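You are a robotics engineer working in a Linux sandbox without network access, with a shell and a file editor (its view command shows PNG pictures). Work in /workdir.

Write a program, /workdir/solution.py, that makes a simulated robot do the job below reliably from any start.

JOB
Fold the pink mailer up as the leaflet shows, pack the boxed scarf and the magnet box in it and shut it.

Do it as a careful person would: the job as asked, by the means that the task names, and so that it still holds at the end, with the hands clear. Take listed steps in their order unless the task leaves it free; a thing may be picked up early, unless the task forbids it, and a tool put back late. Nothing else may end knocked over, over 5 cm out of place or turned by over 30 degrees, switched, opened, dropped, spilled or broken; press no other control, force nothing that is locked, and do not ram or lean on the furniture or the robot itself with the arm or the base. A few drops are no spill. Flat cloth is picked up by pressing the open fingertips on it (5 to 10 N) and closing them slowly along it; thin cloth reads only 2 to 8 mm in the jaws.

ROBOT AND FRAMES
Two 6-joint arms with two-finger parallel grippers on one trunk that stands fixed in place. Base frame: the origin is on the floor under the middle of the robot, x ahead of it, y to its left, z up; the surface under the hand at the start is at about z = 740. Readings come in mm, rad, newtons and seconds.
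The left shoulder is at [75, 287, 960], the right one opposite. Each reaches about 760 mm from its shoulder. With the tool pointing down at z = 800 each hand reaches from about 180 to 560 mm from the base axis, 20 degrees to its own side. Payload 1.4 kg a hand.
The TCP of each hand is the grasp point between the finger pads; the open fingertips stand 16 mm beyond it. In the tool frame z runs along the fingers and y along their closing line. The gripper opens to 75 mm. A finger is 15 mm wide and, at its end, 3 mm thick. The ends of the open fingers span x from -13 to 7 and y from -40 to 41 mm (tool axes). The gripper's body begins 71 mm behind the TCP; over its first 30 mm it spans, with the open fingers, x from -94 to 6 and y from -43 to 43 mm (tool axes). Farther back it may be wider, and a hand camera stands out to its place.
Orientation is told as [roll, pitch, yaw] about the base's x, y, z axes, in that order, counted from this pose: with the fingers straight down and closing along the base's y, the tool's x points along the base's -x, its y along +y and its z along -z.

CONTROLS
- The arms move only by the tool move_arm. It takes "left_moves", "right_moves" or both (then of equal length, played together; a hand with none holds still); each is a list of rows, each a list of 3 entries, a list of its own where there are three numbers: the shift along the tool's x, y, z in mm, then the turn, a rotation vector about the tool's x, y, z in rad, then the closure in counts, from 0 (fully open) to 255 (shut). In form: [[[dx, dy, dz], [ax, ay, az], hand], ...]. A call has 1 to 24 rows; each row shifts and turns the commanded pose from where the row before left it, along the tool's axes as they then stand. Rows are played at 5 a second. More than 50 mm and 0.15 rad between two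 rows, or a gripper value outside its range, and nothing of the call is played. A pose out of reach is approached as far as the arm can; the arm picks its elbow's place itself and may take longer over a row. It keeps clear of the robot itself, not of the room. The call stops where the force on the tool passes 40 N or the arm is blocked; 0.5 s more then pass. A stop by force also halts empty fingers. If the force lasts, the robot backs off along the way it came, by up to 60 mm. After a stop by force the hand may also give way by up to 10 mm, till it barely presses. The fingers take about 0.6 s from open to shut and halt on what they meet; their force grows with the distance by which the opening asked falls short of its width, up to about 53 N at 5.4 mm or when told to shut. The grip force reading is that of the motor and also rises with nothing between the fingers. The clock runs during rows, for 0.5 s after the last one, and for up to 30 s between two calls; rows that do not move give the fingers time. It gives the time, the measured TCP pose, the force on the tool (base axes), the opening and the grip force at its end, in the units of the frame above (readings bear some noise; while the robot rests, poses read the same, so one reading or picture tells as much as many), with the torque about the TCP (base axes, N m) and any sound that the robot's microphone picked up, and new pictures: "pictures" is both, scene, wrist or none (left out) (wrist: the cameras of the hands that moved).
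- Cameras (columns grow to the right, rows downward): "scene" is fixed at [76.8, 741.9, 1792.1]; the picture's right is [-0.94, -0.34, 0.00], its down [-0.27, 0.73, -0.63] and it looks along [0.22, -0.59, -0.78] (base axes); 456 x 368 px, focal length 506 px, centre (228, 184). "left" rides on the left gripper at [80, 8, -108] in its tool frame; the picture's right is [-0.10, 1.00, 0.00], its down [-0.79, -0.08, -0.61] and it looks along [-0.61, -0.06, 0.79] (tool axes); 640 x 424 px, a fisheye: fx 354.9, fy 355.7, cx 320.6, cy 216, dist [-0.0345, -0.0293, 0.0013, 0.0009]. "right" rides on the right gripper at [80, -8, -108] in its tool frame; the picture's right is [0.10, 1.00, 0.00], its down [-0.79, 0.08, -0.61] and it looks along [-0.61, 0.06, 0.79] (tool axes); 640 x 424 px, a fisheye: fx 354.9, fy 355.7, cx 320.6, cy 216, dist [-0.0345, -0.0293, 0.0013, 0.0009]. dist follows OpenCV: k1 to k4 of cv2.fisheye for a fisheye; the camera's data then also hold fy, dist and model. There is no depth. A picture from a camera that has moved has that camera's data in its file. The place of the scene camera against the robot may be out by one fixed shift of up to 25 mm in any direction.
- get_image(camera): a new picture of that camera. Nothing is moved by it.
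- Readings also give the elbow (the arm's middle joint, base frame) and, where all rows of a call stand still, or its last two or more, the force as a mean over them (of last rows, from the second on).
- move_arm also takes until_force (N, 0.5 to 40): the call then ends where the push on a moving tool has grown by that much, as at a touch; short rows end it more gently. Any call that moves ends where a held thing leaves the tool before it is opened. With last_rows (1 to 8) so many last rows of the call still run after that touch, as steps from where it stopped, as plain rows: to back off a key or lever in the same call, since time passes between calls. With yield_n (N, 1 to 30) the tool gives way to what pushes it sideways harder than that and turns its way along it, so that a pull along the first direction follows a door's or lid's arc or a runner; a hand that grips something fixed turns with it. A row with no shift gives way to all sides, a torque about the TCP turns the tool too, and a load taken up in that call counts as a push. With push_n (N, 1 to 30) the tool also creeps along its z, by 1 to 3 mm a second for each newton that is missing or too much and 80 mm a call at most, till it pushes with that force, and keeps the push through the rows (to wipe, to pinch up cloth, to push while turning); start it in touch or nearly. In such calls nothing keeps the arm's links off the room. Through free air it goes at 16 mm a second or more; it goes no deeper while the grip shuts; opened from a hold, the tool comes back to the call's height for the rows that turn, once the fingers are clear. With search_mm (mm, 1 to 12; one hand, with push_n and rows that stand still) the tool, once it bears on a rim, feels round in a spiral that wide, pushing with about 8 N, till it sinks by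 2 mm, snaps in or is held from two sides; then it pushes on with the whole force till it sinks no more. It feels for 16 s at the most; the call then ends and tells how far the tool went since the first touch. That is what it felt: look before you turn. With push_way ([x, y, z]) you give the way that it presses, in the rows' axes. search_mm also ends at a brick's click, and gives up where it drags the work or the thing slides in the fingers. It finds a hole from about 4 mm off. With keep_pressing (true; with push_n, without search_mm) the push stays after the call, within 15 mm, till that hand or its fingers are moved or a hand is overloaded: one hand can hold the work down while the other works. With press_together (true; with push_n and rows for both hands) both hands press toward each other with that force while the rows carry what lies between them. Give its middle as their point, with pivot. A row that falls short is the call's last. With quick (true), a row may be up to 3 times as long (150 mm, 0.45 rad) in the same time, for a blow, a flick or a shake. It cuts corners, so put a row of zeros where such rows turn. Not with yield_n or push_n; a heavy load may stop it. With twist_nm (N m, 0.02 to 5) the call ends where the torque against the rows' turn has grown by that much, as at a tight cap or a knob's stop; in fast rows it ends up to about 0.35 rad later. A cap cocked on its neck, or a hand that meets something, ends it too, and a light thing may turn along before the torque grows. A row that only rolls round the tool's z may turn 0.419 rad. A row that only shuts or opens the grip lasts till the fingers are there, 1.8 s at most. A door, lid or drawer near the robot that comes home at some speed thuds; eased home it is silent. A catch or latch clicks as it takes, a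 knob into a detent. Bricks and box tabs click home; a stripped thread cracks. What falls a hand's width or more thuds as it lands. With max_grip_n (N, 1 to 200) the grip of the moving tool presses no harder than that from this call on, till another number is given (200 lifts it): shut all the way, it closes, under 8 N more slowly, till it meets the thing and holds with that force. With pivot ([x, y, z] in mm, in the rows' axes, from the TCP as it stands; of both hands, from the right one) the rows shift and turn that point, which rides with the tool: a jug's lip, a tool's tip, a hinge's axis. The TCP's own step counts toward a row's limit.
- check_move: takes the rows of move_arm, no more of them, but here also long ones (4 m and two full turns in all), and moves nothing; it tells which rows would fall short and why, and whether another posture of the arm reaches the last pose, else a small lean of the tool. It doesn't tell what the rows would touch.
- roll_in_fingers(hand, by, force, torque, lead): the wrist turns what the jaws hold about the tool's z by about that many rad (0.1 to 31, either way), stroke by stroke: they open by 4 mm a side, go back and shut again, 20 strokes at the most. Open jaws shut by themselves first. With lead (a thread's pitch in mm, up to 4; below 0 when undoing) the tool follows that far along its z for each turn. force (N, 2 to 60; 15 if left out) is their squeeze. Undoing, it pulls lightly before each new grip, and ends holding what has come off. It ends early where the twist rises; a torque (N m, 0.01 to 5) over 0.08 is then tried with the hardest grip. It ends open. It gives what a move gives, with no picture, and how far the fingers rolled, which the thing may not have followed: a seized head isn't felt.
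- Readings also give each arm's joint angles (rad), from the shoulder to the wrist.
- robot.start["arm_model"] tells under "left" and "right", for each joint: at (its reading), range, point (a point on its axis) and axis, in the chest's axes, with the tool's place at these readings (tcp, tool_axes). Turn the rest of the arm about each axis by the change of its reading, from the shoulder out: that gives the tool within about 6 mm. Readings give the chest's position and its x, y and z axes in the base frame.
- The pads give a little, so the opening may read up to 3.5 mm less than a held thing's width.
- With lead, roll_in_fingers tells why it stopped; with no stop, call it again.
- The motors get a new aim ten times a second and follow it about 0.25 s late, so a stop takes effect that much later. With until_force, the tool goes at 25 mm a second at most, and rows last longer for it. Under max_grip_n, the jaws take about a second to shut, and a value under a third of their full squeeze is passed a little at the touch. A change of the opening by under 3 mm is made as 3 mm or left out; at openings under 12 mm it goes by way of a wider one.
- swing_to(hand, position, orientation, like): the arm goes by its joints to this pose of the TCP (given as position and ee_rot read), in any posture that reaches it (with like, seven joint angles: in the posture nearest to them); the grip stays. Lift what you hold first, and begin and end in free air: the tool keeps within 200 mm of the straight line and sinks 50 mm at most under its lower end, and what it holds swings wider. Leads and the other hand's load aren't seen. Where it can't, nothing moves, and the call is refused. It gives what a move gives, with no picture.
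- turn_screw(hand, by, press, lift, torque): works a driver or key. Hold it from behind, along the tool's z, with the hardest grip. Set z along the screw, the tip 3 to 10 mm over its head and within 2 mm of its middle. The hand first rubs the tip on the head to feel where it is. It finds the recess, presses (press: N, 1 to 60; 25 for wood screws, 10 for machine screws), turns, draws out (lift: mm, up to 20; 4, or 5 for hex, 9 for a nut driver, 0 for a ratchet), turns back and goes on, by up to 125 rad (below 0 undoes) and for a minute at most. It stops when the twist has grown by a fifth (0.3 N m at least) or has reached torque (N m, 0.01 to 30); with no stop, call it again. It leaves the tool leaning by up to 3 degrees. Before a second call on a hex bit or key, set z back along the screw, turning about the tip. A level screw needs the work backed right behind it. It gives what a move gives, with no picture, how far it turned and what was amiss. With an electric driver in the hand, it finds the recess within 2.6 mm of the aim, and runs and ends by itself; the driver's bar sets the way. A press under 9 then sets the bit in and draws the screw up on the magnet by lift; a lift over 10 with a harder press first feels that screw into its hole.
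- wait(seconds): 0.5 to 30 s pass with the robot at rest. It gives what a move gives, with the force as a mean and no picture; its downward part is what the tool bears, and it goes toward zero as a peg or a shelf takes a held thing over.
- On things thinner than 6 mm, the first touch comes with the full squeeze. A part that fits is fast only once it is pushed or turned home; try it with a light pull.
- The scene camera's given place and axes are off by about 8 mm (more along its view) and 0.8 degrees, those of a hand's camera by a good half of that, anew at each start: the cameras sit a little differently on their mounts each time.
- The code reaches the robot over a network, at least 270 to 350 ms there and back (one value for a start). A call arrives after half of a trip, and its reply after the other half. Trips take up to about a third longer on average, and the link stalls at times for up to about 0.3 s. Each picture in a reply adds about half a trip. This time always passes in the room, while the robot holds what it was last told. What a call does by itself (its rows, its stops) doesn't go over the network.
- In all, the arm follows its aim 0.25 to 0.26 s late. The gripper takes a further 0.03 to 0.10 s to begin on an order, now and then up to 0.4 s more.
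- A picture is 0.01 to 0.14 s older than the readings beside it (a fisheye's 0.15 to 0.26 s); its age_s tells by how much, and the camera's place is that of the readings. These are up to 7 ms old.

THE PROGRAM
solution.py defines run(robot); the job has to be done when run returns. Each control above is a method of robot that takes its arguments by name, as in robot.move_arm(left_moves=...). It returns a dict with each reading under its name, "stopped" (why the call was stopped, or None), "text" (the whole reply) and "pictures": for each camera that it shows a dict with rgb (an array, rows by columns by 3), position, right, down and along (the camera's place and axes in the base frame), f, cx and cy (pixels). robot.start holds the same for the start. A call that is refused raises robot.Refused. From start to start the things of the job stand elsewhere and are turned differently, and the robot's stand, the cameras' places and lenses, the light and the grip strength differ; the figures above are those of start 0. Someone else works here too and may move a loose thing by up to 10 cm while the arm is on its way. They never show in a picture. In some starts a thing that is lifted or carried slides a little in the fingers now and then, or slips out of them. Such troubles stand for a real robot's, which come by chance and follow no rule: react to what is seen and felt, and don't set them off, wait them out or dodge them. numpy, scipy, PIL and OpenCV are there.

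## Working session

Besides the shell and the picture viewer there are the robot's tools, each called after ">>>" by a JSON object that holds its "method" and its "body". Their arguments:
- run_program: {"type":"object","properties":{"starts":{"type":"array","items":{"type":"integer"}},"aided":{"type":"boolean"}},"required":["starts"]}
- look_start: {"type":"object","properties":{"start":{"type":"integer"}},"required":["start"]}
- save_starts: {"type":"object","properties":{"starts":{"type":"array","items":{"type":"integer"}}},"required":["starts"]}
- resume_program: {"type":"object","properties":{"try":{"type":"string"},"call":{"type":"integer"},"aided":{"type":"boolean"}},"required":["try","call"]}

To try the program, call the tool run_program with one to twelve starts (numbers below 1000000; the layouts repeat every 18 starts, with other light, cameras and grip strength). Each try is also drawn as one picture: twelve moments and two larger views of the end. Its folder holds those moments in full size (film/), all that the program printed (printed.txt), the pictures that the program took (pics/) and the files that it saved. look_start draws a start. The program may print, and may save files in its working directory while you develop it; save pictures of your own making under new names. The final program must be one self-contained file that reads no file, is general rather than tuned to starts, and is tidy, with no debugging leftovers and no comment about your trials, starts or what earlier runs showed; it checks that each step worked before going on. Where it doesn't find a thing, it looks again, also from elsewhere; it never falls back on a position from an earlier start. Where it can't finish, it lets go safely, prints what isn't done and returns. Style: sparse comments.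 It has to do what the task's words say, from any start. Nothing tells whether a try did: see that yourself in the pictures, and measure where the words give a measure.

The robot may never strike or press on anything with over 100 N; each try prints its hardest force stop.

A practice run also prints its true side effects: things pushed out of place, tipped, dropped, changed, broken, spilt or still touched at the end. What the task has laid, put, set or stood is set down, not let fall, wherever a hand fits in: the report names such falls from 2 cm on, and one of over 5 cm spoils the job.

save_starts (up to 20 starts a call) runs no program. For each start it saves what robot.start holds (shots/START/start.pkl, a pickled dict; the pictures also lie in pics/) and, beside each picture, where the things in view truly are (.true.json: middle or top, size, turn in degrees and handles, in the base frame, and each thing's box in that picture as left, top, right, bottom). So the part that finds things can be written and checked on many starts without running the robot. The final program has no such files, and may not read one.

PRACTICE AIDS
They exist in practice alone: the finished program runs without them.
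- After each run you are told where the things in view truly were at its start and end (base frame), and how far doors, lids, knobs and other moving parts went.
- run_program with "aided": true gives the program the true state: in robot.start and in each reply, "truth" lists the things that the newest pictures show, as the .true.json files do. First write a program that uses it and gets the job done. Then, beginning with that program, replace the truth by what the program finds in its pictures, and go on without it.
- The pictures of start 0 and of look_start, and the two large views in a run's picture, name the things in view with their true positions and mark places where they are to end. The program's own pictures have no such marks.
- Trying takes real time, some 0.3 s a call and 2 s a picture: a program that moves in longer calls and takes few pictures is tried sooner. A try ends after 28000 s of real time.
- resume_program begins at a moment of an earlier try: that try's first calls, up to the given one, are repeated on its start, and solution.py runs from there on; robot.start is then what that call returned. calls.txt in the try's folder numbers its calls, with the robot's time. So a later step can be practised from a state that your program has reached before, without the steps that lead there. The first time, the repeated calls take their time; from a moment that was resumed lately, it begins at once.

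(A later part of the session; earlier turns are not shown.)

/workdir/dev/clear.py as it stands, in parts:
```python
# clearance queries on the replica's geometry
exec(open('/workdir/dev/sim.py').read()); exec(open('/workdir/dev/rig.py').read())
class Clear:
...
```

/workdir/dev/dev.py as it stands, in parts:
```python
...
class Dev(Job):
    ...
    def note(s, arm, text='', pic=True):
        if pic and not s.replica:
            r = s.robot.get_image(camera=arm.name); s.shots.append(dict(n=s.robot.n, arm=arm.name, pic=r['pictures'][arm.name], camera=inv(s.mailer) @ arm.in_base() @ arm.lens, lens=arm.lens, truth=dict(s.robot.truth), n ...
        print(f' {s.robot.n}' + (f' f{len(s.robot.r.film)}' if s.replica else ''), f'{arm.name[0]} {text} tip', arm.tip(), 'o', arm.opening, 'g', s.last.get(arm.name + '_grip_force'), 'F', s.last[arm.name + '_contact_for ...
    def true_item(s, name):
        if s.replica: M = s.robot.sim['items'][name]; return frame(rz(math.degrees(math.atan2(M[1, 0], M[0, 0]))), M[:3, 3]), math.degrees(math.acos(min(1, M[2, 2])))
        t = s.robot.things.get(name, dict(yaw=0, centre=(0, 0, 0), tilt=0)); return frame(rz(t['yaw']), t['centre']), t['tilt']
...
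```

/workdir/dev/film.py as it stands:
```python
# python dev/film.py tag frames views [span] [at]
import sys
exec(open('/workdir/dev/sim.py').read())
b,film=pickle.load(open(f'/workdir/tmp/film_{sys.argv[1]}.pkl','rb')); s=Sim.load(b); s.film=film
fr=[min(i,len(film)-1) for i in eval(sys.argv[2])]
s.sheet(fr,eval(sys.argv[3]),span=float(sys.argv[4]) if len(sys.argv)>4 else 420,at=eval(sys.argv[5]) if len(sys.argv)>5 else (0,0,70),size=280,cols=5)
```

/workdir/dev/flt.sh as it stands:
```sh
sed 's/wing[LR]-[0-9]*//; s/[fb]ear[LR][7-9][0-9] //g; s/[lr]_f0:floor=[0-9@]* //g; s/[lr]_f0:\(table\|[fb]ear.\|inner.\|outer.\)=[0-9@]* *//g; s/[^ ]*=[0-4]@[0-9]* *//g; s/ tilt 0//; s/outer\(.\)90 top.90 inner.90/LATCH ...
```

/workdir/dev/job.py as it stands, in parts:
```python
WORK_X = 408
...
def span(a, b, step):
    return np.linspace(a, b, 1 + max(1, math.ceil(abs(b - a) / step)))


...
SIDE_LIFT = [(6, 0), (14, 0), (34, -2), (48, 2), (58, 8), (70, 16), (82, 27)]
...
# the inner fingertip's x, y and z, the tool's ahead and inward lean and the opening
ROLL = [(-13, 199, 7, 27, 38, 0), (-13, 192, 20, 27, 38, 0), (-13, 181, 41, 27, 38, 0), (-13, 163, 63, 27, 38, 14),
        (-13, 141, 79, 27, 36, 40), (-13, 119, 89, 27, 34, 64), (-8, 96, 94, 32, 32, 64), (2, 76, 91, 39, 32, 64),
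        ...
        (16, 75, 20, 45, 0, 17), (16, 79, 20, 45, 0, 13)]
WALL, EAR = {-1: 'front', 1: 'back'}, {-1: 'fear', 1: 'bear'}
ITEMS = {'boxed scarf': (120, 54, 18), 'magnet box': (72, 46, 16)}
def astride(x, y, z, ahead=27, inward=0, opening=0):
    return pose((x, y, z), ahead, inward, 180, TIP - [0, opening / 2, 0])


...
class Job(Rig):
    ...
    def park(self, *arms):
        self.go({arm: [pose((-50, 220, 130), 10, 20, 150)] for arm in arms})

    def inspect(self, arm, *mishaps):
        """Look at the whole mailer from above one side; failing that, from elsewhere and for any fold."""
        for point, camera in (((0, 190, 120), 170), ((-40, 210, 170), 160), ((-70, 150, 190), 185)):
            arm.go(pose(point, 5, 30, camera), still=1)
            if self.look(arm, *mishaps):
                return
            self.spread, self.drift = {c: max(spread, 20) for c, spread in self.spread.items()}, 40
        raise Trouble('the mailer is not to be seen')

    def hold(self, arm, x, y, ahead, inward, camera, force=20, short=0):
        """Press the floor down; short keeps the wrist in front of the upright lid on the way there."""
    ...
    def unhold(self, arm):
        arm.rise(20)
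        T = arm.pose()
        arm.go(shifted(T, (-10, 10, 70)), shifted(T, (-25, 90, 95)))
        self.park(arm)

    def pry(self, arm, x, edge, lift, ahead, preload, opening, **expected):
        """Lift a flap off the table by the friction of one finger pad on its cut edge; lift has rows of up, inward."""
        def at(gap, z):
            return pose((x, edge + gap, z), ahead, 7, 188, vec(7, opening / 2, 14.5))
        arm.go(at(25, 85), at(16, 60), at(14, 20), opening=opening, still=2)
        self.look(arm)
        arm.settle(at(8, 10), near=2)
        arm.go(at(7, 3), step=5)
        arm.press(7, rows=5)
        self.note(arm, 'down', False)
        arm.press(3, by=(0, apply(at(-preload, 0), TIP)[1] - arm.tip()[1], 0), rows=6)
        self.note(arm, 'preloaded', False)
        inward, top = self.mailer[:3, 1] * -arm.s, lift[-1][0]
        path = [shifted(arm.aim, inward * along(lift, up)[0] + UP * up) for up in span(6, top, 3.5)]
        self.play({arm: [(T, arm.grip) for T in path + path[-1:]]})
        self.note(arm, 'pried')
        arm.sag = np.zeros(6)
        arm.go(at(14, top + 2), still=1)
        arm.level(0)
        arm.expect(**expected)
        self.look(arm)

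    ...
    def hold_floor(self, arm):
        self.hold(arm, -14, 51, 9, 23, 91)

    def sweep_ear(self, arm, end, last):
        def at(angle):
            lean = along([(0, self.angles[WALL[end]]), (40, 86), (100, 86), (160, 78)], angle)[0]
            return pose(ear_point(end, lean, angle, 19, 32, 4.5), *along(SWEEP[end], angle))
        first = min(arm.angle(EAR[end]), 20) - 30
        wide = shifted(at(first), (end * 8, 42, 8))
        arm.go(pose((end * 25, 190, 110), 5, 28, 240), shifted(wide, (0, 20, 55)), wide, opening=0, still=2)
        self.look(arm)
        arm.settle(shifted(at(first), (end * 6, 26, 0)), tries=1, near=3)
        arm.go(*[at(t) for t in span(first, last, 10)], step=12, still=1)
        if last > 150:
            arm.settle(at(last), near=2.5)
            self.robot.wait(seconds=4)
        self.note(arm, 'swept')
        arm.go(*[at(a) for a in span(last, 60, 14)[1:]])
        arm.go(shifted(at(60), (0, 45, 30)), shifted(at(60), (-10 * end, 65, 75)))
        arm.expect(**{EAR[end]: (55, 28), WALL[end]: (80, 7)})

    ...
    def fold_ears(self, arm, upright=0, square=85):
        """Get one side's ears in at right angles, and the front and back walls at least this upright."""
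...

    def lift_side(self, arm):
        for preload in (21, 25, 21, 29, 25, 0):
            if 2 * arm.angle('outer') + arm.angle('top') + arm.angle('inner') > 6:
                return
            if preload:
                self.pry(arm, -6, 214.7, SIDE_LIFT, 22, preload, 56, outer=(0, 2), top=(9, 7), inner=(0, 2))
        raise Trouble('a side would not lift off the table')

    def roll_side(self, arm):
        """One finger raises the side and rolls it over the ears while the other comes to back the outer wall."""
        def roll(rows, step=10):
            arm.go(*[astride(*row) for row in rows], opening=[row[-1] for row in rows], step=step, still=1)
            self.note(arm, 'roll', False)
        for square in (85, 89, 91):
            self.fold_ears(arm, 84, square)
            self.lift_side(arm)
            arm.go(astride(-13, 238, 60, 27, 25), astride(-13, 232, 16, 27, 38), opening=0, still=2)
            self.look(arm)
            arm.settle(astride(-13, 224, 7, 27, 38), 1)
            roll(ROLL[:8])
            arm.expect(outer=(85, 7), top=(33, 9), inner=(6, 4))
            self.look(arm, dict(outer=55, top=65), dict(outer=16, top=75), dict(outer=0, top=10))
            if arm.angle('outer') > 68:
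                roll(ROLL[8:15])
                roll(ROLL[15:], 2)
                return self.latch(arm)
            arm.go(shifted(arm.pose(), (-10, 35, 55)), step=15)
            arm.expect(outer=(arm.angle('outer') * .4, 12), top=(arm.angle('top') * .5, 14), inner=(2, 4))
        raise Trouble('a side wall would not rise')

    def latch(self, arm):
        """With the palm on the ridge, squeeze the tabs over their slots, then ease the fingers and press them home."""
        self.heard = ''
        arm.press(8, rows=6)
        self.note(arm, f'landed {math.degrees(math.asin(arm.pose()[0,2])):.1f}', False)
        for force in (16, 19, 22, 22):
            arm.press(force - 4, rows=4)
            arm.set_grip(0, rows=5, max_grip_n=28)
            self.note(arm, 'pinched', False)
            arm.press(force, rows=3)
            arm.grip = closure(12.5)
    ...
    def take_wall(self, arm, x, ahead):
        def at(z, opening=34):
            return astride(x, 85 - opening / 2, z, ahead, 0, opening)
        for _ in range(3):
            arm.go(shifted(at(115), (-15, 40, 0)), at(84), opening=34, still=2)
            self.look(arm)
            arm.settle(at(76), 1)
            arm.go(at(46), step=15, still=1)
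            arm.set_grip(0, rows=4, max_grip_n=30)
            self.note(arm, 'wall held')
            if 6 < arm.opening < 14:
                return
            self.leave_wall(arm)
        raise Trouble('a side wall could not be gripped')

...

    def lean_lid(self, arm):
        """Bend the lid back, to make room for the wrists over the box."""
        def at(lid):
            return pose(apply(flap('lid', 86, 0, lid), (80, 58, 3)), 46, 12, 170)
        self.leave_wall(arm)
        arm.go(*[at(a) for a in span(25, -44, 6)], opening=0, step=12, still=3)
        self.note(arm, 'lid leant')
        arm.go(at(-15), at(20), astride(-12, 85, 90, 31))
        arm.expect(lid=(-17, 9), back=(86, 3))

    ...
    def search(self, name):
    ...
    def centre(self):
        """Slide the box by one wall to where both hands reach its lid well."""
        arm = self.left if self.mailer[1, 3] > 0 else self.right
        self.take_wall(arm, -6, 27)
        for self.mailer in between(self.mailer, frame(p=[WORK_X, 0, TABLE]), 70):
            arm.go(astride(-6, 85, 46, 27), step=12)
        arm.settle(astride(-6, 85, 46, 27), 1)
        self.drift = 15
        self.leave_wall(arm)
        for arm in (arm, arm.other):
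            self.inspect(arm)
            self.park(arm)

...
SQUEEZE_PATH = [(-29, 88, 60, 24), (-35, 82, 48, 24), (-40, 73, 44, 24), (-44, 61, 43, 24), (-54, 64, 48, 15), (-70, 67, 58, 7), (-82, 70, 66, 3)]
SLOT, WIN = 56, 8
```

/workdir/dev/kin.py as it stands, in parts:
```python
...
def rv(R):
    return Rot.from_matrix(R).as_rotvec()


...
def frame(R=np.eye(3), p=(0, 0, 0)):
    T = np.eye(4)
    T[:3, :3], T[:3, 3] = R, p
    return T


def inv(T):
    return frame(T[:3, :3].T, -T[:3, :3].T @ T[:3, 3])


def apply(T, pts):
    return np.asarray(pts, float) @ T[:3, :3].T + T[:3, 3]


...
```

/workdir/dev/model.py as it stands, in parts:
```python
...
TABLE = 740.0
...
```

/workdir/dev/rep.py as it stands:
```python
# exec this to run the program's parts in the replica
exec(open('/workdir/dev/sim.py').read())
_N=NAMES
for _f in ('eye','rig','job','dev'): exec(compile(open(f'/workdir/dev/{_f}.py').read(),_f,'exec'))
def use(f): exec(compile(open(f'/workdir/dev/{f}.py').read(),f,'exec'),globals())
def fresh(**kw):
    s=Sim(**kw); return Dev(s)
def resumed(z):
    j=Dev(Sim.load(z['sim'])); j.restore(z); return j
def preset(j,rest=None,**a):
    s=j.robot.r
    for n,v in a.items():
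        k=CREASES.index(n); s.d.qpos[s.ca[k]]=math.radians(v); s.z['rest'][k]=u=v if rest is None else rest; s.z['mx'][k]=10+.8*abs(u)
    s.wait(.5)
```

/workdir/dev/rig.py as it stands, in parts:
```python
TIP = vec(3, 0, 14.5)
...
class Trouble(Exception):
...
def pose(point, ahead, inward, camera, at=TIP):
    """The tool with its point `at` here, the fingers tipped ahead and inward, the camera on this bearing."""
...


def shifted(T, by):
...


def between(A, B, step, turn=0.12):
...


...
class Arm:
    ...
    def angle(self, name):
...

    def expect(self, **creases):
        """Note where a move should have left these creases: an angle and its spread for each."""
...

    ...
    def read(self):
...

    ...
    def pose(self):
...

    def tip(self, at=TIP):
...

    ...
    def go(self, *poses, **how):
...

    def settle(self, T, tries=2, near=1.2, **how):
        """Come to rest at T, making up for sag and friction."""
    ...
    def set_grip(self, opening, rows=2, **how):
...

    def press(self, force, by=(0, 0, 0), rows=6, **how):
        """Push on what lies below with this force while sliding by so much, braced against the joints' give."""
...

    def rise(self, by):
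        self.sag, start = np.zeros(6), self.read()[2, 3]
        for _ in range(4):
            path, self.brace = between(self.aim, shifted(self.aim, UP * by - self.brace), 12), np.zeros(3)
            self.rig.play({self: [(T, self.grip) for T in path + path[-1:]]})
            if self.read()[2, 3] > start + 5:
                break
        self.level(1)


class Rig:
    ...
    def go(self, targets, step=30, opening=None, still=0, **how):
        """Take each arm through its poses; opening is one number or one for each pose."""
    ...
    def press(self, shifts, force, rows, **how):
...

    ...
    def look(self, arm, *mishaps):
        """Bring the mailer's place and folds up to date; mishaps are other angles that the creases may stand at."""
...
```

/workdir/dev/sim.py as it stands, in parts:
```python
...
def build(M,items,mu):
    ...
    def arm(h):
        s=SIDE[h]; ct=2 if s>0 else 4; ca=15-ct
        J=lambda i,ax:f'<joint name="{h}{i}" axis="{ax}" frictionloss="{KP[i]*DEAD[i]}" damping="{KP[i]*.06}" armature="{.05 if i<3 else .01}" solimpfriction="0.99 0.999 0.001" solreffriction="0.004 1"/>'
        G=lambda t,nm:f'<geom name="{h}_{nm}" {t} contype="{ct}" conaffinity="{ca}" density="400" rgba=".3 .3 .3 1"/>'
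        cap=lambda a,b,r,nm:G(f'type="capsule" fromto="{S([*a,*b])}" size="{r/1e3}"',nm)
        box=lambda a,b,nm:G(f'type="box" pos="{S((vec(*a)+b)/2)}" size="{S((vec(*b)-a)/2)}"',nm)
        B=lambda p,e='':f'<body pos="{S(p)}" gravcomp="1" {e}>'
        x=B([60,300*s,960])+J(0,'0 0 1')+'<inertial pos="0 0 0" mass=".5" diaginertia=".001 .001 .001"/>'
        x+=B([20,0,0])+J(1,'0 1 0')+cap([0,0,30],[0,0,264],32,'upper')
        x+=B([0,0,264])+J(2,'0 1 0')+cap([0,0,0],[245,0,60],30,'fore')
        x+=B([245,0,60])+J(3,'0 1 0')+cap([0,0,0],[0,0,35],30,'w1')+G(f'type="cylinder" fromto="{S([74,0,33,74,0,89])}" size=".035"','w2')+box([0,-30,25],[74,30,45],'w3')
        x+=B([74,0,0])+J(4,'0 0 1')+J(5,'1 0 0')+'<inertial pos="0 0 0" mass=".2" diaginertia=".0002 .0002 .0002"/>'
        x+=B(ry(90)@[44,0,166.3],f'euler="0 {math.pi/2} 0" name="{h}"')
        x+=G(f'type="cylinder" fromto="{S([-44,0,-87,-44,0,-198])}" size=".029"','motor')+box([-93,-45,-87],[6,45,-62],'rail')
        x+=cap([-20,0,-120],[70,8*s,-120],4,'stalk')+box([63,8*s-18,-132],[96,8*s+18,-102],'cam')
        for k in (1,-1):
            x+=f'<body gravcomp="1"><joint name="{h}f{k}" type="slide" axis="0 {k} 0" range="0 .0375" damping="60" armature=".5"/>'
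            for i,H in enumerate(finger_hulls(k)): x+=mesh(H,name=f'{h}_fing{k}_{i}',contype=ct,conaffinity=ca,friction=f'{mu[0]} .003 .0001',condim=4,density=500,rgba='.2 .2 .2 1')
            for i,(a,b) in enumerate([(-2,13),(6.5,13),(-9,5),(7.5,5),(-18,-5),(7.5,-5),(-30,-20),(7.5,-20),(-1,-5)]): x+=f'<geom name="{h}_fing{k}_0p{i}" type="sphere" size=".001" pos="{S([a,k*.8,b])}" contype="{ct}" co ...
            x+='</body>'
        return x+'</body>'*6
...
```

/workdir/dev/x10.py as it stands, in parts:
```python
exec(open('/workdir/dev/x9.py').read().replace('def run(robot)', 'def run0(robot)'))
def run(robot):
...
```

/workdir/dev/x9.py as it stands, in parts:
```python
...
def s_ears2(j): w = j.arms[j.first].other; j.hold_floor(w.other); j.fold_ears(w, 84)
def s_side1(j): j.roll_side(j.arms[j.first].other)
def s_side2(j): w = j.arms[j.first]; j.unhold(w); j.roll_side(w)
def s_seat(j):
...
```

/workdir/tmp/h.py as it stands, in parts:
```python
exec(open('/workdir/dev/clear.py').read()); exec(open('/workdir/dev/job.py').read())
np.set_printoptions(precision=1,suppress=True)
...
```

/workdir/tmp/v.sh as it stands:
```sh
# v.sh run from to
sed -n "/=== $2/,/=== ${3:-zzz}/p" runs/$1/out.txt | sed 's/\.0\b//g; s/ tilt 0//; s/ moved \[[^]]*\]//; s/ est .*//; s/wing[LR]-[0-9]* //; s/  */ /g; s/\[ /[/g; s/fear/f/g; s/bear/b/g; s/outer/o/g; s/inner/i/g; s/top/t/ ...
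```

```bash
cd /workdir && python - <<'E'
import re
p='/workdir/dev/job.py'; s=open(p).read()
a=s.index('ROLL = ['); b=s.index('WALL, EAR =')
s=s[:a]+'''RAISE = [(-13, 199, 7, 27, 38, 0), (-13, 192, 20, 27, 38, 0), (-13, 181, 41, 27, 38, 0), (-13, 163, 63, 27, 38, 14),
         (-13, 141, 79, 27, 36, 40), (-13, 119, 89, 27, 34, 64), (-13, 96, 94, 27, 32, 64), (-13, 76, 91, 27, 32, 64)]
ROLL = [(-13, 62, 83, 27, 32, 64), (-13, 53, 71, 27, 30, 64), (-13, 50, 57, 27, 24, 62), (-13, 53, 44, 27, 16, 54),
        (-13, 60, 32, 27, 12, 42), (-9, 62, 21, 30, 6, 36), (-6, 65, 13, 31, 0, 30)]
PINCH = [(-6, 70, 15, 31, 0, 22), (-6, 75, 17, 31, 0, 14), (-6, 80, 19, 31, 0, 8), (-6, 84, 19, 31, 0, 0)]
'''+s[b:]
a=s.index('    def lift_side'); b=s.index('    def lean_lid')
s=s[:a]+'''    def lift_side(self, arm):
        for preload in (21, 25, 21, 29, 25, 18, 29, 25, 0):
            if 2 * arm.angle('outer') + arm.angle('top') + arm.angle('inner') > 6:
                return
            if preload:
                self.pry(arm, -6, 214.7, SIDE_LIFT, 22, preload, 56, outer=(0, 2), top=(9, 7), inner=(0, 2))
        raise Trouble('a side would not lift off the table')

    def follow(self, arm, rows, step=10):
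        arm.go(*[astride(*row) for row in rows], opening=[row[-1] for row in rows], step=step, still=1)
        self.note(arm, 'roll', False)

    def raise_side(self, arm):
        """One finger slides under the side and pushes it up against the ears."""
        for square in (85, 89, 91, 91):
            self.fold_ears(arm, 84, square)
            self.lift_side(arm)
            arm.go(astride(-13, 238, 60, 27, 25), astride(-13, 232, 16, 27, 38), opening=0, still=2)
            self.look(arm)
            arm.settle(astride(-13, 224, 7, 27, 38), 1)
            self.follow(arm, RAISE)
            arm.expect(outer=(85, 7), top=(33, 9), inner=(6, 4))
            self.look(arm, dict(outer=55, top=65), dict(outer=16, top=75), dict(outer=0, top=10))
            if arm.angle('outer') > 68:
                return
            arm.go(shifted(arm.pose(), (-10, 35, 55)), step=15)
            arm.expect(outer=(arm.angle('outer') * .4, 12), top=(arm.angle('top') * .5, 14), inner=(2, 4))
        raise Trouble('a side wall would not rise')

    def fold_side(self, arm):
        """Roll the inner wall over the ears, squeeze its tabs over their slots and press them home from the ridge."""
        self.raise_side(arm)
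        self.heard = ''
        for _ in range(3):
            self.follow(arm, ROLL)
            self.follow(arm, PINCH, 2)
            arm.set_grip(0, rows=3)
            self.note(arm, 'pinched', False)
            if 6 < arm.opening < 13:
                self.mailer = self.mailer @ frame(p=(0, arm.s * (arm.tip()[1] - 84.7), 0))
            self.leave_wall(arm)
            arm.expect(outer=(90, 1), top=(72, 4), inner=(108, 4), fear=(90, 1), bear=(90, 1))
            self.drift = 8
            self.land_on_ridge(arm, -28, 82, 17, 0, 2)
            for force in (11, 17, 22, 26, 30):
                arm.press(force, rows=4)
                self.note(arm, f'pressed {force}', False)
                if self.heard.count('click') > 1:
                    break
            arm.rise(18)
            if self.heard.count('click') > 1:
                return arm.expect(top=(90, 3), inner=(90, 3), front=(89, 2), back=(89, 2))
            self.follow(arm, RAISE[-1:])
        raise Trouble('a side wall did not latch')

    def land_on_ridge(self, arm, x, y, ahead, inward, opening=0):
        def at(z):
            return pose((x, y, z), ahead, inward, 180)
        arm.go(at(82), opening=opening, still=2)
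        self.look(arm)
        arm.settle(at(72))
        arm.press(5, rows=5)
        self.note(arm, 'landed', False)

    def take_wall(self, arm, z, inward=0):
        def at(z, opening=34):
            return pose((-12, 84.7, z), 27, inward, 180)
        for _ in range(3):
            arm.go(at(84), opening=34, still=2)
            self.look(arm)
            arm.settle(at(76), 1)
            arm.go(at(z), step=15, still=1)
            arm.set_grip(0, rows=4, max_grip_n=200)
            self.note(arm, 'wall held')
            if 6 < arm.opening < 14:
                return
            self.leave_wall(arm)
        raise Trouble('a side wall could not be gripped')

    def hold_wall(self, arm):
        """Hold the box down by a finished side wall, twisted a little so that the far side stays on the table."""
        self.take_wall(arm, 32, -3)
        for force in (6, 12):
            arm.press(force, rows=3)
        arm.press(17, rows=3, keep_pressing=True)
        self.note(arm, 'holding', False)

    def leave_wall(self, arm):
        arm.set_grip(28, rows=3, max_grip_n=200)
        arm.rise(24)
        T = arm.pose()
        arm.go(shifted(T, (-8, 0, 80 - apply(T, TIP)[2])), step=15, still=1)

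'''+s[b:]
s=s.replace('''        self.leave_wall(arm)
        arm.go(*[at(a) for a in span(25, -44, 6)]''','''        arm.go(*[at(a) for a in span(25, -44, 6)]''')
s=s.replace('''        self.take_wall(arm, -6, 27)
        for self.mailer in between(self.mailer, frame(p=[WORK_X, 0, TABLE]), 70):
            arm.go(astride(-6, 85, 46, 27), step=12)
        arm.settle(astride(-6, 85, 46, 27), 1)
''','''        arm.go(astride(-25, 125, 115))
        self.take_wall(arm, 46)
        for self.mailer in between(self.mailer, frame(p=[WORK_X, 0, TABLE]), 70):
            arm.go(astride(-12, 85, 46), step=12)
        arm.settle(astride(-12, 85, 46), 1)
''')
s=s.replace("self.hold(arm, -14, 51, 9, 23, 91)","self.hold(arm, *FLOOR)")
s=s.replace("SLOT, WIN = 56, 8","SLOT, WIN = 56, 8\nFLOOR = 0, 50, 14, 22, 91")
s=s.replace("arm.expect(**{EAR[end]: (55, 28), WALL[end]: (80, 7)})","arm.expect(**{EAR[end]: (70, 27), WALL[end]: (80, 7)})")
s=s.replace("""        arm.press(7, rows=5)
        self.note(arm, 'down', False)""","""        arm.press(7, rows=7)
        self.note(arm, 'down', False)""")
s=s.replace("""        self.go({arm: [pose((-50, 220, 130), 10, 20, 150)] for arm in arms})
""","""        self.go({arm: [pose((-50, 220, 130), 10, 20, 150)] for arm in arms}, still=1)
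        for arm in arms:
            arm.resync()
""")
s=s.replace("""            arm.go(pose(point, 5, 30, camera), still=1)
            if self.look""","""            arm.go(pose(point, 5, 30, camera), still=1)
            arm.resync()
            if self.look""")
open(p,'w').write(s)

p='/workdir/dev/rig.py'; s=open(p).read()
s=s.replace('''    def rise(self, by):''','''    def resync(self):
        """At rest in free air the hand is where it was told, unless a stop has reset the robot's own aim."""
        gap = inv(self.aim) @ self.read()
        self.rig.gap(self, gap)
        if np.linalg.norm(rv(gap[:3, :3])) > .03 or np.linalg.norm(gap[:3, 3]) > 9:
            self.aim, self.sag = self.read(), np.zeros(6)

    def rise(self, by):''')
s=s.replace('''            slipped = re.search(r'stopped in row (\\d+).*left the tool', text)
            if short and not slipped:
                for arm in self.arms:
                    if arm.holding:
                        arm.press(arm.holding, keep_pressing=True)
                return False
''','''            slipped = re.search(r'stopped in row (\\d+).*left the tool', text)
            for arm in self.arms:
                if arm.holding and self.last['stopped']:
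                    force, arm.aim, arm.brace = arm.holding, arm.read(), np.zeros(3)
                    arm.press(force / 2, rows=3)
                    arm.press(force, rows=4, keep_pressing=True)
            if short and not slipped:
                return False
''')
open(p,'w').write(s)
p='/workdir/dev/dev.py'; s=open(p).read()
s=s.replace("    def true_item(","""    def gap(s, arm, g):
        a, d = np.degrees(np.linalg.norm(rv(g[:3, :3]))), np.linalg.norm(g[:3, 3])
        print(f' {s.robot.n} {arm.name[0]} gap {a:.1f} {d:.1f}' + (' RESYNC' if a > 1.72 or d > 9 else ''))
    def true_item(""")
open(p,'w').write(s)
p='/workdir/dev/x9.py'; s=open(p).read()
s=s.replace("def s_side1(j): j.roll_side(j.arms[j.first].other)","def s_side1(j): w = j.arms[j.first]; j.fold_side(w.other); j.unhold(w); w.expect(fear=(82, 14)); j.hold_wall(w.other)")
s=s.replace("def s_side2(j): w = j.arms[j.first]; j.unhold(w); j.roll_side(w)","def s_side2(j): j.fold_side(j.arms[j.first])")
open(p,'w').write(s)
E
grep -n "stopped" runs/037*/out.txt | cut -c1-260 | head -12; SHOW='===|hits|!|pinched|pressed|holding' python dev/var.py x9 s_ears1 s_seat abcd | sh dev/flt.sh
```

```text
runs/037_start0/out.txt:7:   ! 21 stopped in row 2 (right hand): the force on the tool passed its limit at 42 N (the readings are from after the stop); the commanded pose is now the measured one
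runs/037_start0/out.txt:8:   ! 22 stopped in row 4 (right hand): the force on the tool passed its limit at 41 N (the readings are from after the stop); the commanded pose is now the measured one
runs/037_start0/out.txt:34:   ! 96 stopped in row 4 (left hand): the force on the tool passed its limit at 40 N (the readings are from after the stop); the commanded pose is now the measured one
runs/037_start0/out.txt:96:   ! 277 stopped in row 6 (right hand): the held thing left the tool; the commanded pose is now the measured one
runs/037_start0/out.txt:100:   ! 281 stopped in row 5 (right hand): the force on the tool passed its limit at 42 N (the readings are from after the stop); the commanded pose is now the measured one
runs/037_start0/out.txt:103:   ! 290 stopped (right hand): the force on the tool passed its limit at 43 N (the readings are from after the stop); the commanded pose is now the measured one
runs/037_start10/out.txt:107:   ! 337 stopped in row 1 (right hand): the held thing left the tool; the commanded pose is now the measured one
runs/037_start10/out.txt:112:   ! 345 stopped in row 3 (right hand): the force on the tool passed its limit at 44 N (the readings are from after the stop); the commanded pose is now the measured one
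runs/037_start10/out.txt:115:   ! 352 stopped in row 1 (right hand): the force on the tool passed its limit at 44 N (the readings are from after the stop); the commanded pose is now the measured one
runs/037_start10/out.txt:116:   ! 354 stopped in row 2 (right hand): the force on the tool passed its limit at 47 N (the readings are from after the stop); the commanded pose is now the measured one
runs/037_start13/out.txt:16:   ! 50 stopped in row 5 (right hand): the force on the tool passed its limit at 40 N (the readings are from after the stop); the commanded pose is now the measured one
runs/037_start13/out.txt:17:   ! 51 stopped in row 3 (left hand): the force on the tool passed its limit at 40 N (the readings are from after the stop); the commanded pose is now the measured one
a === s_ears2 call 183 t 320 front81 back81  bearR89
a    hits l_rail:front=7@305 r_f0:front=10@212 l_rail:fearL=11@351
a  229 f725 r pinched tip [-6.3 85.  15.4] o 9.7 g 53.0 F [7.3, 1.0, -9.7] front82 back83  LATCHR M [ 411. -139.] 6
a  239 f758 r pressed 11 tip [-27.3  82.   65.6] o 2.1 g 0.010319527284352148 F [7.1, 1.9, 12.7] front82 back83  LATCHR M [ 411. -139.] 6
a  253 f813 r holding tip [-10.2  81.3  35.1] o 9.9 g 53.0 F [6.2, -3.3, 18.5] front82 back83  outerR90 topR91 innerR91 M [ 406. -133.] 7 tilt 1
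a === s_side1 call 254 t 443 front82 back83  outerR90 topR91 innerR91
a    hits l_rail:front=7@583 r_f0:front=11@491 l_rail:fearL=11@491 GAP fing1_2-fing1_1=33@708 GAP fing-1_2-fing1_2=28@710 GAP fing-1_2-rail=21@730 
a  293 f1087 l pinched tip [-3.5 85.3 14.8] o 9.7 g 53.0 F [5.2, -5.5, -3.5] front83 back83 LATCHL  outerR90 topR91 innerR91 M [ 410. -132.] 5
a  302 f1117 l pressed 11 tip [-27.7  81.6  64.9] o 2.1 g 0.5857926194732279 F [8.6, -9.3, 13.4] front83 back83 LATCHL  outerR90 topR91 innerR91 M [ 410. -132.] 5
a === s_side2 call 304 t 529 front83 back83 LATCHL  outerR90 topR91 innerR91
a    hits l_f0:front=8@946 GAP w2-w2=25@1113 l_f2:outerL=9@1082 l_f0:topL=13@1117
a === s_seat call 316 t 548 front83 back83 lid-15 LATCHL  LATCHR
a    hits GAP w2-w2=27@1121 
b === s_ears2 call 223 t 364 front82 back90 
b    hits r_rail:front=7@269 l_f0:front=10@269 
b  259 f601 l pinched tip [-6.3 84.4 15.4] o 9.8 g 53.0 F [7.8, -5.7, -8.4] front83 back88 LATCHL  M [415.  24.] -2
b  269 f634 l pressed 11 tip [-27.8  81.8  66. ] o 2.1 g 0.02591515152678525 F [7.6, -3.4, 12.8] front83 back88 LATCHL  M [415.  24.] -2
b  283 f688 l holding tip [-10.7  80.8  32.4] o 9.8 g 53.0 F [6.7, -1.7, 17.9] front83 back88 outerL90 topL91 innerL91  M [412.  17.] -2 tilt 1
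b === s_side1 call 284 t 463 front83 back88 outerL90 topL91 innerL91 
b    hits l_f0:front=9@368 r_rail:front=6@414 r_rail:fearR=6@462 GAP fing-1_1-fing1_2=36@584 GAP fing-1_2-fing1_2=31@586 GAP rail-fing-1_2=1
b  317 f912 r pinched tip [-4.  84.3 14.6] o 9.7 g 53.0 F [7.1, 6.4, -6.6] front91 back88 outerL90 topL91 innerL91 LATCHR  M [414.  18.] -1
b  327 f945 r pressed 11 tip [-27.   81.1  65.2] o 2.1 g 0.3021308052287388 F [7.5, 4.5, 12.7] front91 back88 outerL90 topL91 innerL91 LATCHR  M [414.  17.] -2
b === s_side2 call 329 t 537 front91 back88 outerL90 topL91 innerL91 LATCHR 
b    hits r_f0:front=7@774 GAP w2-w2=11@918 r_f0:topR=12@945
b === s_seat call 341 t 556 front91 back83 lid-17 LATCHL LATCHR 
b    hits l_f1:outerL=5@972 GAP w2-w2=15@988 GAP w2-rail=28@955 
c === s_ears2 call 195 t 341 front81 back90  bearR92
c    hits l_rail:front=7@267 GAP w2-cam=39@97 r_f0:front=12@359 l_rail:fearL=13@313 
c  246 f830 r pinched tip [-7.  85.3 14.1] o 9.7 g 53.0 F [5.7, 0.4, -8.8] front81 back89  LATCHR M [423. -78.] 21
c  256 f863 r pressed 11 tip [-25.4  82.2  66. ] o 2.1 g 0.07364264163044254 F [7.6, 1.6, 12.9] front81 back89  LATCHR M [423. -79.] 21
c  270 f919 r holding tip [-9.9 82.1 35.3] o 9.9 g 53.0 F [7.0, -1.5, 18.5] front81 back88  outerR90 topR91 innerR91 M [414. -75.] 21 tilt 1
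c === s_side1 call 271 t 475 front81 back88  outerR90 topR91 innerR91
c    hits l_rail:fearL=14@551 r_f0:front=11@597 l_rail:front=9@644 r_f1:innerR=19@794 GAP fing1_2-fing1_1=33@812 GAP fing1_2-fing1_2=26@815 GAP fing1_2-rail=11@818 
c  305 f1150 l pinched tip [-5.8 85.1 17.3] o 9.5 g 53.0 F [4.8, -7.6, -4.5] front85 back88 outerL90 topL91 innerL91  outerR90 topR91 innerR91 M [416. -74.] 21
c  315 f1183 l pressed 11 tip [-27.4  80.4  65.4] o 2.1 g 0.5280332949017037 F [6.6, -8.4, 13.2] front85 back88 LATCHL  outerR90 topR91 innerR91 M [416. -74.] 21
c === s_side2 call 317 t 552 front85 back88 LATCHL  outerR90 topR91 innerR91
c    hits l_f0:front=6@1006 l_cam:slab=24@1092 l_f1:innerL=6@1145 GAP w2-motor=36@1139 l_f2:innerL=6@1145 l_f1:outerL=
c === s_seat call 329 t 571 front85 back88 lid-21 LATCHL  LATCHR
c    hits GAP w2-w2=33@1187 GAP w2-w1=35@1190 
d === TROUBLE the ears would not stay folded in ['fold_ears'] front79 back83 fearR53 
d    hits r_rail:front=6@629 l_f0:front=11@490 r_rail:fearR=14@399
```

```bash
cd /workdir && sed -i 's/box(\[-93,-45,-87\],\[6,45,-62\]/box([-93,-45,-94],[6,45,-69]/' dev/sim.py && SAVE=0 SHOW='===|hits|!' python dev/var.py x9 s_front s_side1 cd "FLOOR=-14,51,9,23,91" "FLOOR=-4,50,11,22,91" "FLOOR=0,50,14,22,91" | sh dev/flt.sh
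```

```text
## FLOOR=-14,51,9,23,91
c === s_ears2 call 180 t 306 front91 back90  bearR93
c    hits r_f0:front=12@433 
c === s_side1 call 226 t 370 front89 back89  outerR90 topR91 innerR91
c    hits GAP fing-1_2-fing1_1=38@608 GAP fing-1_2-fing1_2=29@612 GAP fing-1_2-rail=15@615 GAP w2-rail=24@665 r_f0:topR=13@65
d === s_ears2 call 178 t 303 front91 back90 
d    hits l_f0:front=8@425 
d === s_side1 call 223 t 366 front90 back90 outerL90 topL91 innerL91 
d    hits GAP fing-1_1-fing1_2=40@602 GAP fing-1_2-fing1_2=32@605 GAP rail-fing1_2=18@609 l_f2:outerL=6@612 GAP rail-w2=28@655 l_f0:topL=8@6
## FLOOR=-4,50,11,22,91
c === s_ears2 call 180 t 306 front91 back90  bearR93
c    hits r_f0:front=12@433 
c === s_side1 call 226 t 371 front90 back90  outerR90 topR91 innerR91
c    hits GAP fing-1_2-fing1_1=35@609 GAP fing-1_2-fing1_2=26@613 GAP fing-1_2-rail=12@616 GAP w2-rail=19@666 r_f0:topR=13@657
d === s_ears2 call 185 t 317 front91 back91 
d    hits l_f0:front=7@479 
d === s_side1 call 230 t 380 front90 back89 outerL90 topL91 innerL91 
d    hits l_f2:lid=8@654 GAP fing-1_1-fing1_2=38@655 GAP fing-1_2-fing1_2=30@658 GAP rail-fing1_2=15@661 GAP rail-w2=20@708 l_f0:topL=13@702
## FLOOR=0,50,14,22,91
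c === s_ears2 call 180 t 306 front91 back90  bearR92
c    hits GAP w2-cam=38@308 r_f0:front=11@433 
c === s_side1 call 226 t 371 front90 back89  outerR90 topR91 innerR91
c    hits GAP fing-1_2-fing1_1=32@610 GAP fing-1_2-fing1_2=25@613 GAP fing-1_2-rail=12@616 GAP w2-rail=19@667 r_f0:topR=14@657 GAP rail-rail
d === s_ears2 call 184 t 316 front91 back90 
d    hits GAP cam-w2=40@352 l_f0:front=7@476 
d === s_side1 call 228 t 378 front90 back89 outerL90 topL91 innerL91 
d    hits l_f1:innerL=5@633 GAP fing-1_1-fing1_2=36@652 GAP fing-1_2-fing1_2=30@654 GAP rail-fing1_2=15@658 GAP rail-w2=21@705 l_f0:topL=13@698 GAP rail-fing-
```

```bash
cd /workdir && for s in 2 0 16; do W=140 sh tmp/v.sh 037_start$s s_ears1 s_ears2 | cut -c1-140 | head -14; done
```

```text
=== s_ears1 call 180 t 354 fR-22 fL96 F77 bL96 bR-15 B72 wingL-15
 182 l look 134/171 tip [-9.3 49. 21.5] fR-22 fL96 F77 bL96 bR-15 B72 M [424,-27] 1
 188 r look 260/296 WRONG fL97/87 tip [-4.3 194.2 122.9] fR-22 fL87 F77 bL96 bR-15 B72 M [424,-27] 1
 190 r look 118/156 WRONG fL97/87 tip [-97.9 145.4 25.2] fR-22 fL87 F77 bL96 bR-15 B72 M [424,-27] 1
 199 r swept tip [-42.8 56.6 23.5] o 0 g 44.3 F [-0.5,0.3,-1.7] fR161 fL86 F79 bL96 bR-15 B72 M [424,-28] 1
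 203 r look 263/302 WRONG fL97/86 tip [-0.2 186.8 120.8] fR96 fL86 F77 bL96 bR-15 B72 M [425,-28] 1
 205 r nudged tip [43.3 111.5 124.3] o 0 g 44.7 F [9.6,-1.5,-0.8] fR96 fL86 F77 bL96 bR-15 B93 lid3 wingR10 M [425,-28] 1
 208 r look 219/290 WRONG fL98/86 tip [-4.5 184.4 122.6] fR96 fL86 F77 bL96 bR-15 B89 M [425,-28] 1
 210 r look 112/124 WRONG fL98/85 tip [81.8 144.8 34.2] fR96 fL85 F77 bL96 bR-15 B89 M [425,-28] 1
 218 r swept tip [43.7 56.2 22.2] o 0 g 44.9 F [1.5,-0.7,1] fR96 fL85 F77 bL96 bR163 B71 M [426,-29] 1
 222 r look 251/300 WRONG fL99/84 tip [8.1 189. 118.3] fR96 fL84 F77 bL96 bR97 B71 M [426,-29] 1
 224 r nudged tip [-53.4 73.6 43. ] o 0 g 44 F [-6.5,0.5,1.2] fR96 fL71 F90 bL96 bR97 B71 M [430,-28] 3
 227 r look 293/363 WRONG fL100/71 tip [-3. 190.1 119.9] fR96 fL71 F90 bL96 bR97 B71 M [430,-28] 3
 229 r nudged tip [47.9 115.6 117.5] o 0 g 44.7 F [9.6,-0.5,0.3] fR96 fL71 F90 bL96 bR97 B92 lid2 wingR6 M [430,-28] 3
=== s_ears1 call 174 t 359 fR-23 fL96 F75 bR-14 B73 bL94
 176 l look 164/195 tip [-12.3 47. 19.2] fR-23 fL96 F75 bR-14 B73 bL94 M [404,-76] 6
 182 r look 245/283 WRONG fL97/90 tip [3.9 195.3 121.4] fR-23 fL90 F75 bR-14 B73 bL94 M [404,-76] 6
 184 r nudged tip [-55.2 73.6 42. ] o 0 g 0.1 F [-7.3,-2.3,3.1] fR11 fL90 F92 bR-14 B73 bL94 M [406,-76] 7
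 187 r look 258/302 WRONG fL97/90 fR-23/2 tip [0.6 192. 120.4] fR2 fL90 F90 bR-14 B73 bL94 M [406,-76] 7
 189 r look 92/158 WRONG fL97/90 fR-23/2 tip [-84.1 144.2 28.2] fR2 fL90 F90 bR-14 B73 bL94 M [407,-76] 7
 198 r swept tip [-42.3 58. 22.9] o 0 g 0.1 F [-3,-0.8,0.8] fR159 fL89 F78 bR-14 B73 bL94 M [408,-76] 8
 202 r look 244/284 WRONG fL97/89 tip [-0.4 184.2 118.9] fR95 fL89 F77 bR-14 B73 bL94 M [408,-76] 8
 204 r nudged tip [42.9 112.3 121.3] o 0 g 0 F [9.1,0.7,0.2] fR95 fL88 F77 bR-14 B93 bL94 lid6 wingR9 M [408,-76] 8
 207 r look 206/252 WRONG fL97/88 tip [-3.3 182.9 117.6] fR95 fL88 F77 bR-14 B89 bL94 M [408,-77] 8
 209 r look 97/105 WRONG fL97/88 tip [88.5 144.4 35.2] fR95 fL88 F77 bR-14 B89 bL94 M [408,-77] 8
 217 r swept tip [43.7 56.1 24.9] o 0 g 0 F [-5.7,-1.3,3.6] fR95 fL88 F77 bR157 B71 bL94 M [409,-77] 7
 221 r look 252/304 WRONG fL98/88 tip [-0.1 187.9 116.4] fR95 fL88 F77 bR93 B71 bL94 M [409,-77] 7
 223 r nudged tip [-59.3 73.9 40.4] o 0 g 0.1 F [-6.4,-0.9,2.7] fR95 fL88 F92 bR93 B71 bL94 M [409,-77] 7
=== s_ears1 call 180 t 356 fR-23 F72 fL103 bR-13 B73 bL94 wingL-22
 182 l look 193/225 tip [-19.1 44.4 20.5] fR-23 F72 fL103 bR-13 B73 bL94 M [395,-81] -2
 188 r look 240/279 WRONG fL104/88 tip [5.5 190.2 122.2] fR-23 F73 fL88 bR-13 B73 bL94 M [395,-81] -2
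 190 r nudged tip [-58.2 74.6 41.3] o 0 g 37.3 F [-6.3,-0.4,3.9] fR12 F92 fL88 bR-13 B73 bL94 M [396,-81] -2
 193 r look 272/299 WRONG fL104/88 fR-24/2 tip [1. 191.1 121.5] fR2 F90 fL88 bR-13 B73 bL94 M [396,-81] -2
 195 r look 98/137 WRONG fL104/88 fR-24/2 tip [-92.7 139. 32.3] fR2 F90 fL88 bR-13 B73 bL94 M [396,-82] -2
 202 r swept tip [-42.6 57.2 22.9] o 0 g 37.3 F [5,-1.8,-3.4] fR144 F78 fL88 bR-13 B73 bL94 M [396,-82] -2
 206 r look 226/271 WRONG fL104/88 tip [4.6 188.5 120.9] fR85 F78 fL88 bR-13 B73 bL94 M [396,-82] -2
 208 r nudged tip [42.7 111.4 123.3] o 0 g 36.8 F [7,-1.7,-0.4] fR85 F78 fL88 bR-13 B92 bL94 wingR5 lid2 M [397,-82] -2
 211 r look 136/232 WRONG fL104/88 tip [-0.9 182.2 120.5] fR85 F78 fL88 bR-13 B88 bL94 M [397,-82] -2
 213 r look 90/108 WRONG fL104/88 tip [91.3 150.1 40. ] fR85 F78 fL88 bR-13 B88 bL94 M [397,-82] -2
 221 r swept tip [42.4 56.5 23.4] o 0 g 37.4 F [-3.6,-2.3,4.6] fR85 F78 fL88 bR154 B73 bL94 M [397,-83] -2
 225 r look 218/282 WRONG fL104/88 tip [3.1 183.9 112.2] fR85 F78 fL88 bR91 B73 bL94 M [398,-83] -2
 227 r nudged tip [47.7 114.8 118.4] o 0 g 37.2 F [7,-1.2,-0.6] fR85 F78 fL88 bR91 B92 bL94 wingR3 M [398,-83] -2
```

```bash
cd /workdir && sed -i 's/self.hold(arm, \*FLOOR)/self.hold(arm, -14, 51, 9, 23, 91)/; /^FLOOR = /d; s/self.take_wall(arm, 32, -3)/self.take_wall(arm, 32)/; s/self.land_on_ridge(arm, -28, 82, 17, 0, 2)/self.land_on_ridge(arm, -28, 82, 17, 5, 2)/; s/def take_wall(self, arm, z, inward=0)/def take_wall(self, arm, z)/; s/return pose((-12, 84.7, z), 27, inward, 180)/return astride(-12, 84.7, z)/; s/def at(z, opening=34):/def at(z):/; s/Hold the box down by a finished side wall, twisted a little so that the far side stays on the table./Hold the box down by a finished side wall./' dev/job.py && time SHOW='===|hits|!'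 python dev/var.py x9 s_front s_shut abcd | sh dev/flt.sh
```

```text
a === s_ears2 call 174 t 299 front91 back90  bearR90
a    hits r_f0:front=8@427 
a === s_side1 call 219 t 362 front89 back89  LATCHR
a    hits r_f2:lid=8@602 GAP fing-1_2-fing1_1=39@603 GAP fing-1_2-fing1_2=29@607 GAP fing-1_2-rail=17@610 GAP w2-rail=35@631 r_f0:topR=13@65
a === s_side2 call 251 t 409 front88 back89 LATCHL  outerR90 topR91 innerR91
a    hits l_f1:innerL=5@787 GAP w2-w2=33@815 l_f0:topL=14@856
a === s_seat call 263 t 429 front88 back83 lid-16 LATCHL  LATCHR
a    hits GAP w2-w2=35@899
a === s_pack call 312 t 497 front88 back83 lid-15 LATCHL  LATCHR
a    hits l_f0:boxed scarf=9@965 r_f0:magnet box=30@1074
a === s_centre call 334 t 524 front88 back83 lid-15 LATCHL  LATCHR
a    hits GAP fing-1_2-w2=26@1183
a === s_wings call 347 t 543 front87 back88 LATCHL wingL45 LATCHR wingR45
a    hits l_f0:wingL=21@1231 r_f0:wingR=19@1231
a === s_crease call 362 t 566 front87 back85 lid2 LATCHL wingL98 LATCHR wingR99
a    hits l_f0:wingL=5@1312 r_f0:wingR=5@1299 
a === s_tuck call 378 t 592 front87 back83 lid2 tuck52 LATCHL wingL98 LATCHR wingR99
a    hits r_f0:topR=26@1426 l_f0:tuck=19@1409
a === s_in call 402 t 631 front81 back86 lid41 tuck65 LATCHL wingL98 LATCHR wingR99
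a    hits r_f0:topR=24@1473 l_f0:tuck=6@1498 GAP fing1_2-rail=27@1499 l_f0:lid=12@1516 r_f0:wingR=12@1549
a === s_shut call 414 t 649 front81 back89 lid42 tuck65 LATCHL wingL97 LATCHR wingR99
a    hits l_f0:lid=7@1566 l_f0:front=5@1595
b === s_ears2 call 214 t 341 front92 back89 wingL33 
b    hits l_w2:wingL=22@315 l_rail:wingL=8@381 l_f0:front=9@442
b    ! 253 stopped in row 8 (left) by force
b    ! 256 stopped in row 7 (left) by force
b    ! 273 stopped in row 2 (left) by force
b    ! 278 stopped in row 2 (left) by force
b    ! 281 stopped in row 11 (left) by force
b === TROUBLE a side wall did not latch ['fold_side'] front69 back77 outerL49 topL38 innerL70 wingL71 fearR41 outerR3 
b    hits GAP fing-1_1-fing1_2=39@570 GAP fing-1_2-fing1_2=22@668 GAP rail-fing1_2=24@575 GAP w2-w2=8@579 l_f2:wingL=14@695
c === s_ears2 call 180 t 306 front91 back90  bearR93
c    hits r_f0:front=12@433 
c === s_side1 call 226 t 370 front89 back89  LATCHR
c    hits GAP fing-1_2-fing1_1=38@608 GAP fing-1_2-fing1_2=29@612 GAP fing-1_2-rail=15@615 GAP w2-rail=32@636 r_f0:topR=13@65
c === s_side2 call 258 t 418 front89 back89 LATCHL  outerR90 topR91 innerR91
c    hits GAP w2-w2=34@824 l_f0:topL=13@865 
c === s_seat call 270 t 437 front89 back83 lid-15 LATCHL  LATCHR
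c    hits GAP w2-w2=37@908
c === s_pack call 320 t 505 front88 back83 lid-15 LATCHL  LATCHR
c    hits l_f0:boxed scarf=11@972 r_f0:magnet box=24@1079
c === s_centre call 341 t 530 front88 back83 lid-15 LATCHL  LATCHR
c === s_wings call 354 t 549 front87 back86 lid3 LATCHL wingL46 LATCHR wingR45
c    hits l_f0:wingL=19@1229 r_f0:wingR=23@1243
c === s_crease call 370 t 573 front87 back84 lid4 LATCHL wingL99 LATCHR wingR100
c    hits r_f1:lid=5@1318 
c === s_tuck call 387 t 600 front87 back83 lid3 tuck52 LATCHL wingL98 LATCHR wingR99
c    hits r_f0:topR=23@1431 l_f0:tuck=19@1409
c === s_in call 411 t 639 front81 back91 lid92 tuck87 LATCHL wingL98 LATCHR wingR98
c    hits r_f0:topR=25@1442 l_f0:tuck=7@1486 GAP fing1_2-rail=27@1503 l_f0:lid=13@1520 r_f0:lid=10@1545
c === s_shut call 423 t 655 front81 back91 lid92 tuck87 LATCHL wingL98 LATCHR wingR98
c    hits l_f0:lid=13@1585
d === s_ears2 call 178 t 303 front91 back90 
d    hits l_f0:front=8@425 
d === s_side1 call 223 t 366 front90 back90 LATCHL 
d    hits GAP fing-1_1-fing1_2=40@602 GAP fing-1_2-fing1_2=32@605 GAP rail-fing1_2=18@609 l_f2:outerL=6@612 GAP rail-w2=33@629 l_f0:topL=13@
d === s_side2 call 255 t 413 front90 back90 outerL90 topL91 innerL91 LATCHR 
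d    hits GAP w2-w2=25@830 r_f2:outerR=7@818 r_f0:topR=13@854
d === s_seat call 267 t 432 front89 back83 lid-15 LATCHL LATCHR 
d    hits GAP w2-w2=27@897 
d === s_pack call 316 t 499 front89 back83 lid-15 LATCHL LATCHR 
d    hits l_f0:boxed scarf=10@956 r_f0:magnet box=12@1101
d === s_centre call 337 t 524 front89 back83 lid-15 LATCHL LATCHR 
d === s_wings call 350 t 543 front87 back87 lid2 LATCHL wingL45 LATCHR wingR46
d    hits l_f0:wingL=22@1213 r_f0:wingR=18@1213
d === s_crease call 365 t 566 front87 back84 lid3 LATCHL wingL98 LATCHR wingR100
d    hits l_f0:wingL=9@1289 r_f0:wingR=8@1289 
d === s_tuck call 381 t 591 front87 back83 lid3 tuck52 LATCHL wingL98 LATCHR wingR99
d    hits r_f0:topR=25@1404 l_f0:tuck=20@1366
d === s_in call 405 t 631 front81 back91 lid91 tuck87 LATCHL wingL97 LATCHR wingR99
d    hits r_f0:topR=26@1429 l_f0:tuck=6@1464 GAP fing1_2-rail=26@1481 l_f0:lid=13@1498 r_f0:lid=10@1521
d === s_shut call 417 t 646 front81 back91 lid92 tuck87 LATCHL wingL97 LATCHR wingR98
d    hits l_f0:lid=13@1563
real	2m57.721s
user	5m5.697s
sys	0m0.156s
```

```bash
cd /workdir && grep -n " l \| r " tmp/b.txt | grep -v gap | sed 's/ moved \[[^]]*\]//' | cut -c1-200 | sed -n 12,24p; python dev/film.py b "[304,308,312,315,319]" "[(-90,0),(0,89)]" 450 "(30,80,110)"
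```

```text
21: 190 f315 l swept tip [-35.8  55.7  25.1] o 0 g 33.49259408722857 F [10.8, 17.2, 10.2] front75 back92 lid-6 fearL153 bearL-23 wingL-18 fearR89 bearR93 wingR-32 M [409.  24.] 1 tilt 0
23: 194 l look  tip [-16.6 178.1 117.9] front75 back89 fearL91 bearL-23 wingL-5 fearR88 bearR93 wingR-32 M [409.  24.] 1 tilt 0 
24: 196 l look  tip [ 80.  132.9  29.5] front75 back88 fearL91 bearL-24 wingL-5 fearR88 bearR93 wingR-32 M [409.  24.] 1 tilt 0 
25: 204 f398 l swept tip [38.6 54.9 21. ] o 0 g 33.7887378724123 F [-5.5, -1.2, -4.7] front77 back90 lid3 fearL91 bearL165 wingL59 fearR88 bearR93 wingR-32 M [408.  24.] 3 tilt 0
27: 208 l look  tip [ 17.3 193.9 117.3] front77 back90 fearL90 bearL95 wingL33 fearR88 bearR93 wingR-32 M [409.  24.] 3 tilt 0 
28: 210 f444 l nudged tip [-51.9  75.2  44.7] o 0 g 32.5576169245963 F [-13.5, 3.9, 6.9] front92 back89 fearL90 bearL95 wingL33 fearR88 bearR93 wingR-32 M [412.  23.] 1 tilt 0
30: 213 l look  tip [  3.3 194.5 120.7] front92 back89 fearL90 bearL94 wingL33 fearR88 bearR92 wingR-32 M [412.  23.] 1 tilt 0 
35: 216 l look  tip [ 13.7 194.8 119.8] front91 back89 fearL90 bearL94 wingL33 fearR88 bearR92 wingR-32 M [412.  23.] 1 tilt 0 
36: 218 l look  tip [ 14.8 205.6  31.6] front91 back89 fearL90 bearL94 wingL33 fearR88 bearR92 wingR-32 M [412.  23.] 1 tilt 0 
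37: 223 f496 l down tip [ -2.6 197.    6. ] o 55.9 g 0.16942884117077028 F [6.9, -0.5, 6.7] front91 back89 fearL90 bearL94 wingL33 fearR88 bearR92 wingR-32 M [412.  23.] 1 tilt 0
38: 224 f502 l preloaded tip [ -2.8 187.6   3.4] o 56.3 g 4.5159997209364064 F [-9.3, 13.3, 7.9] front91 back89 fearL90 bearL94 wingL33 fearR88 bearR92 wingR-32 M [412.  23.] 1 tilt 0
39: 225 f526 l pried tip [ -2.1 146.6  80.5] o 56.0 g 0.7533736483293296 F [-1.5, 5.2, -4.7] front91 back88 fearL90 bearL94 outerL15 topL36 innerL19 wingL35 fearR88 bearR92 wingR-32 M [412.  23.] 1 ti
40: 227 l look  tip [  0.6 206.9  90.8] front91 back88 fearL90 bearL94 outerL4 topL13 innerL5 wingL33 fearR88 bearR92 wingR-32 M [412.  23.] 1 tilt 0 
```

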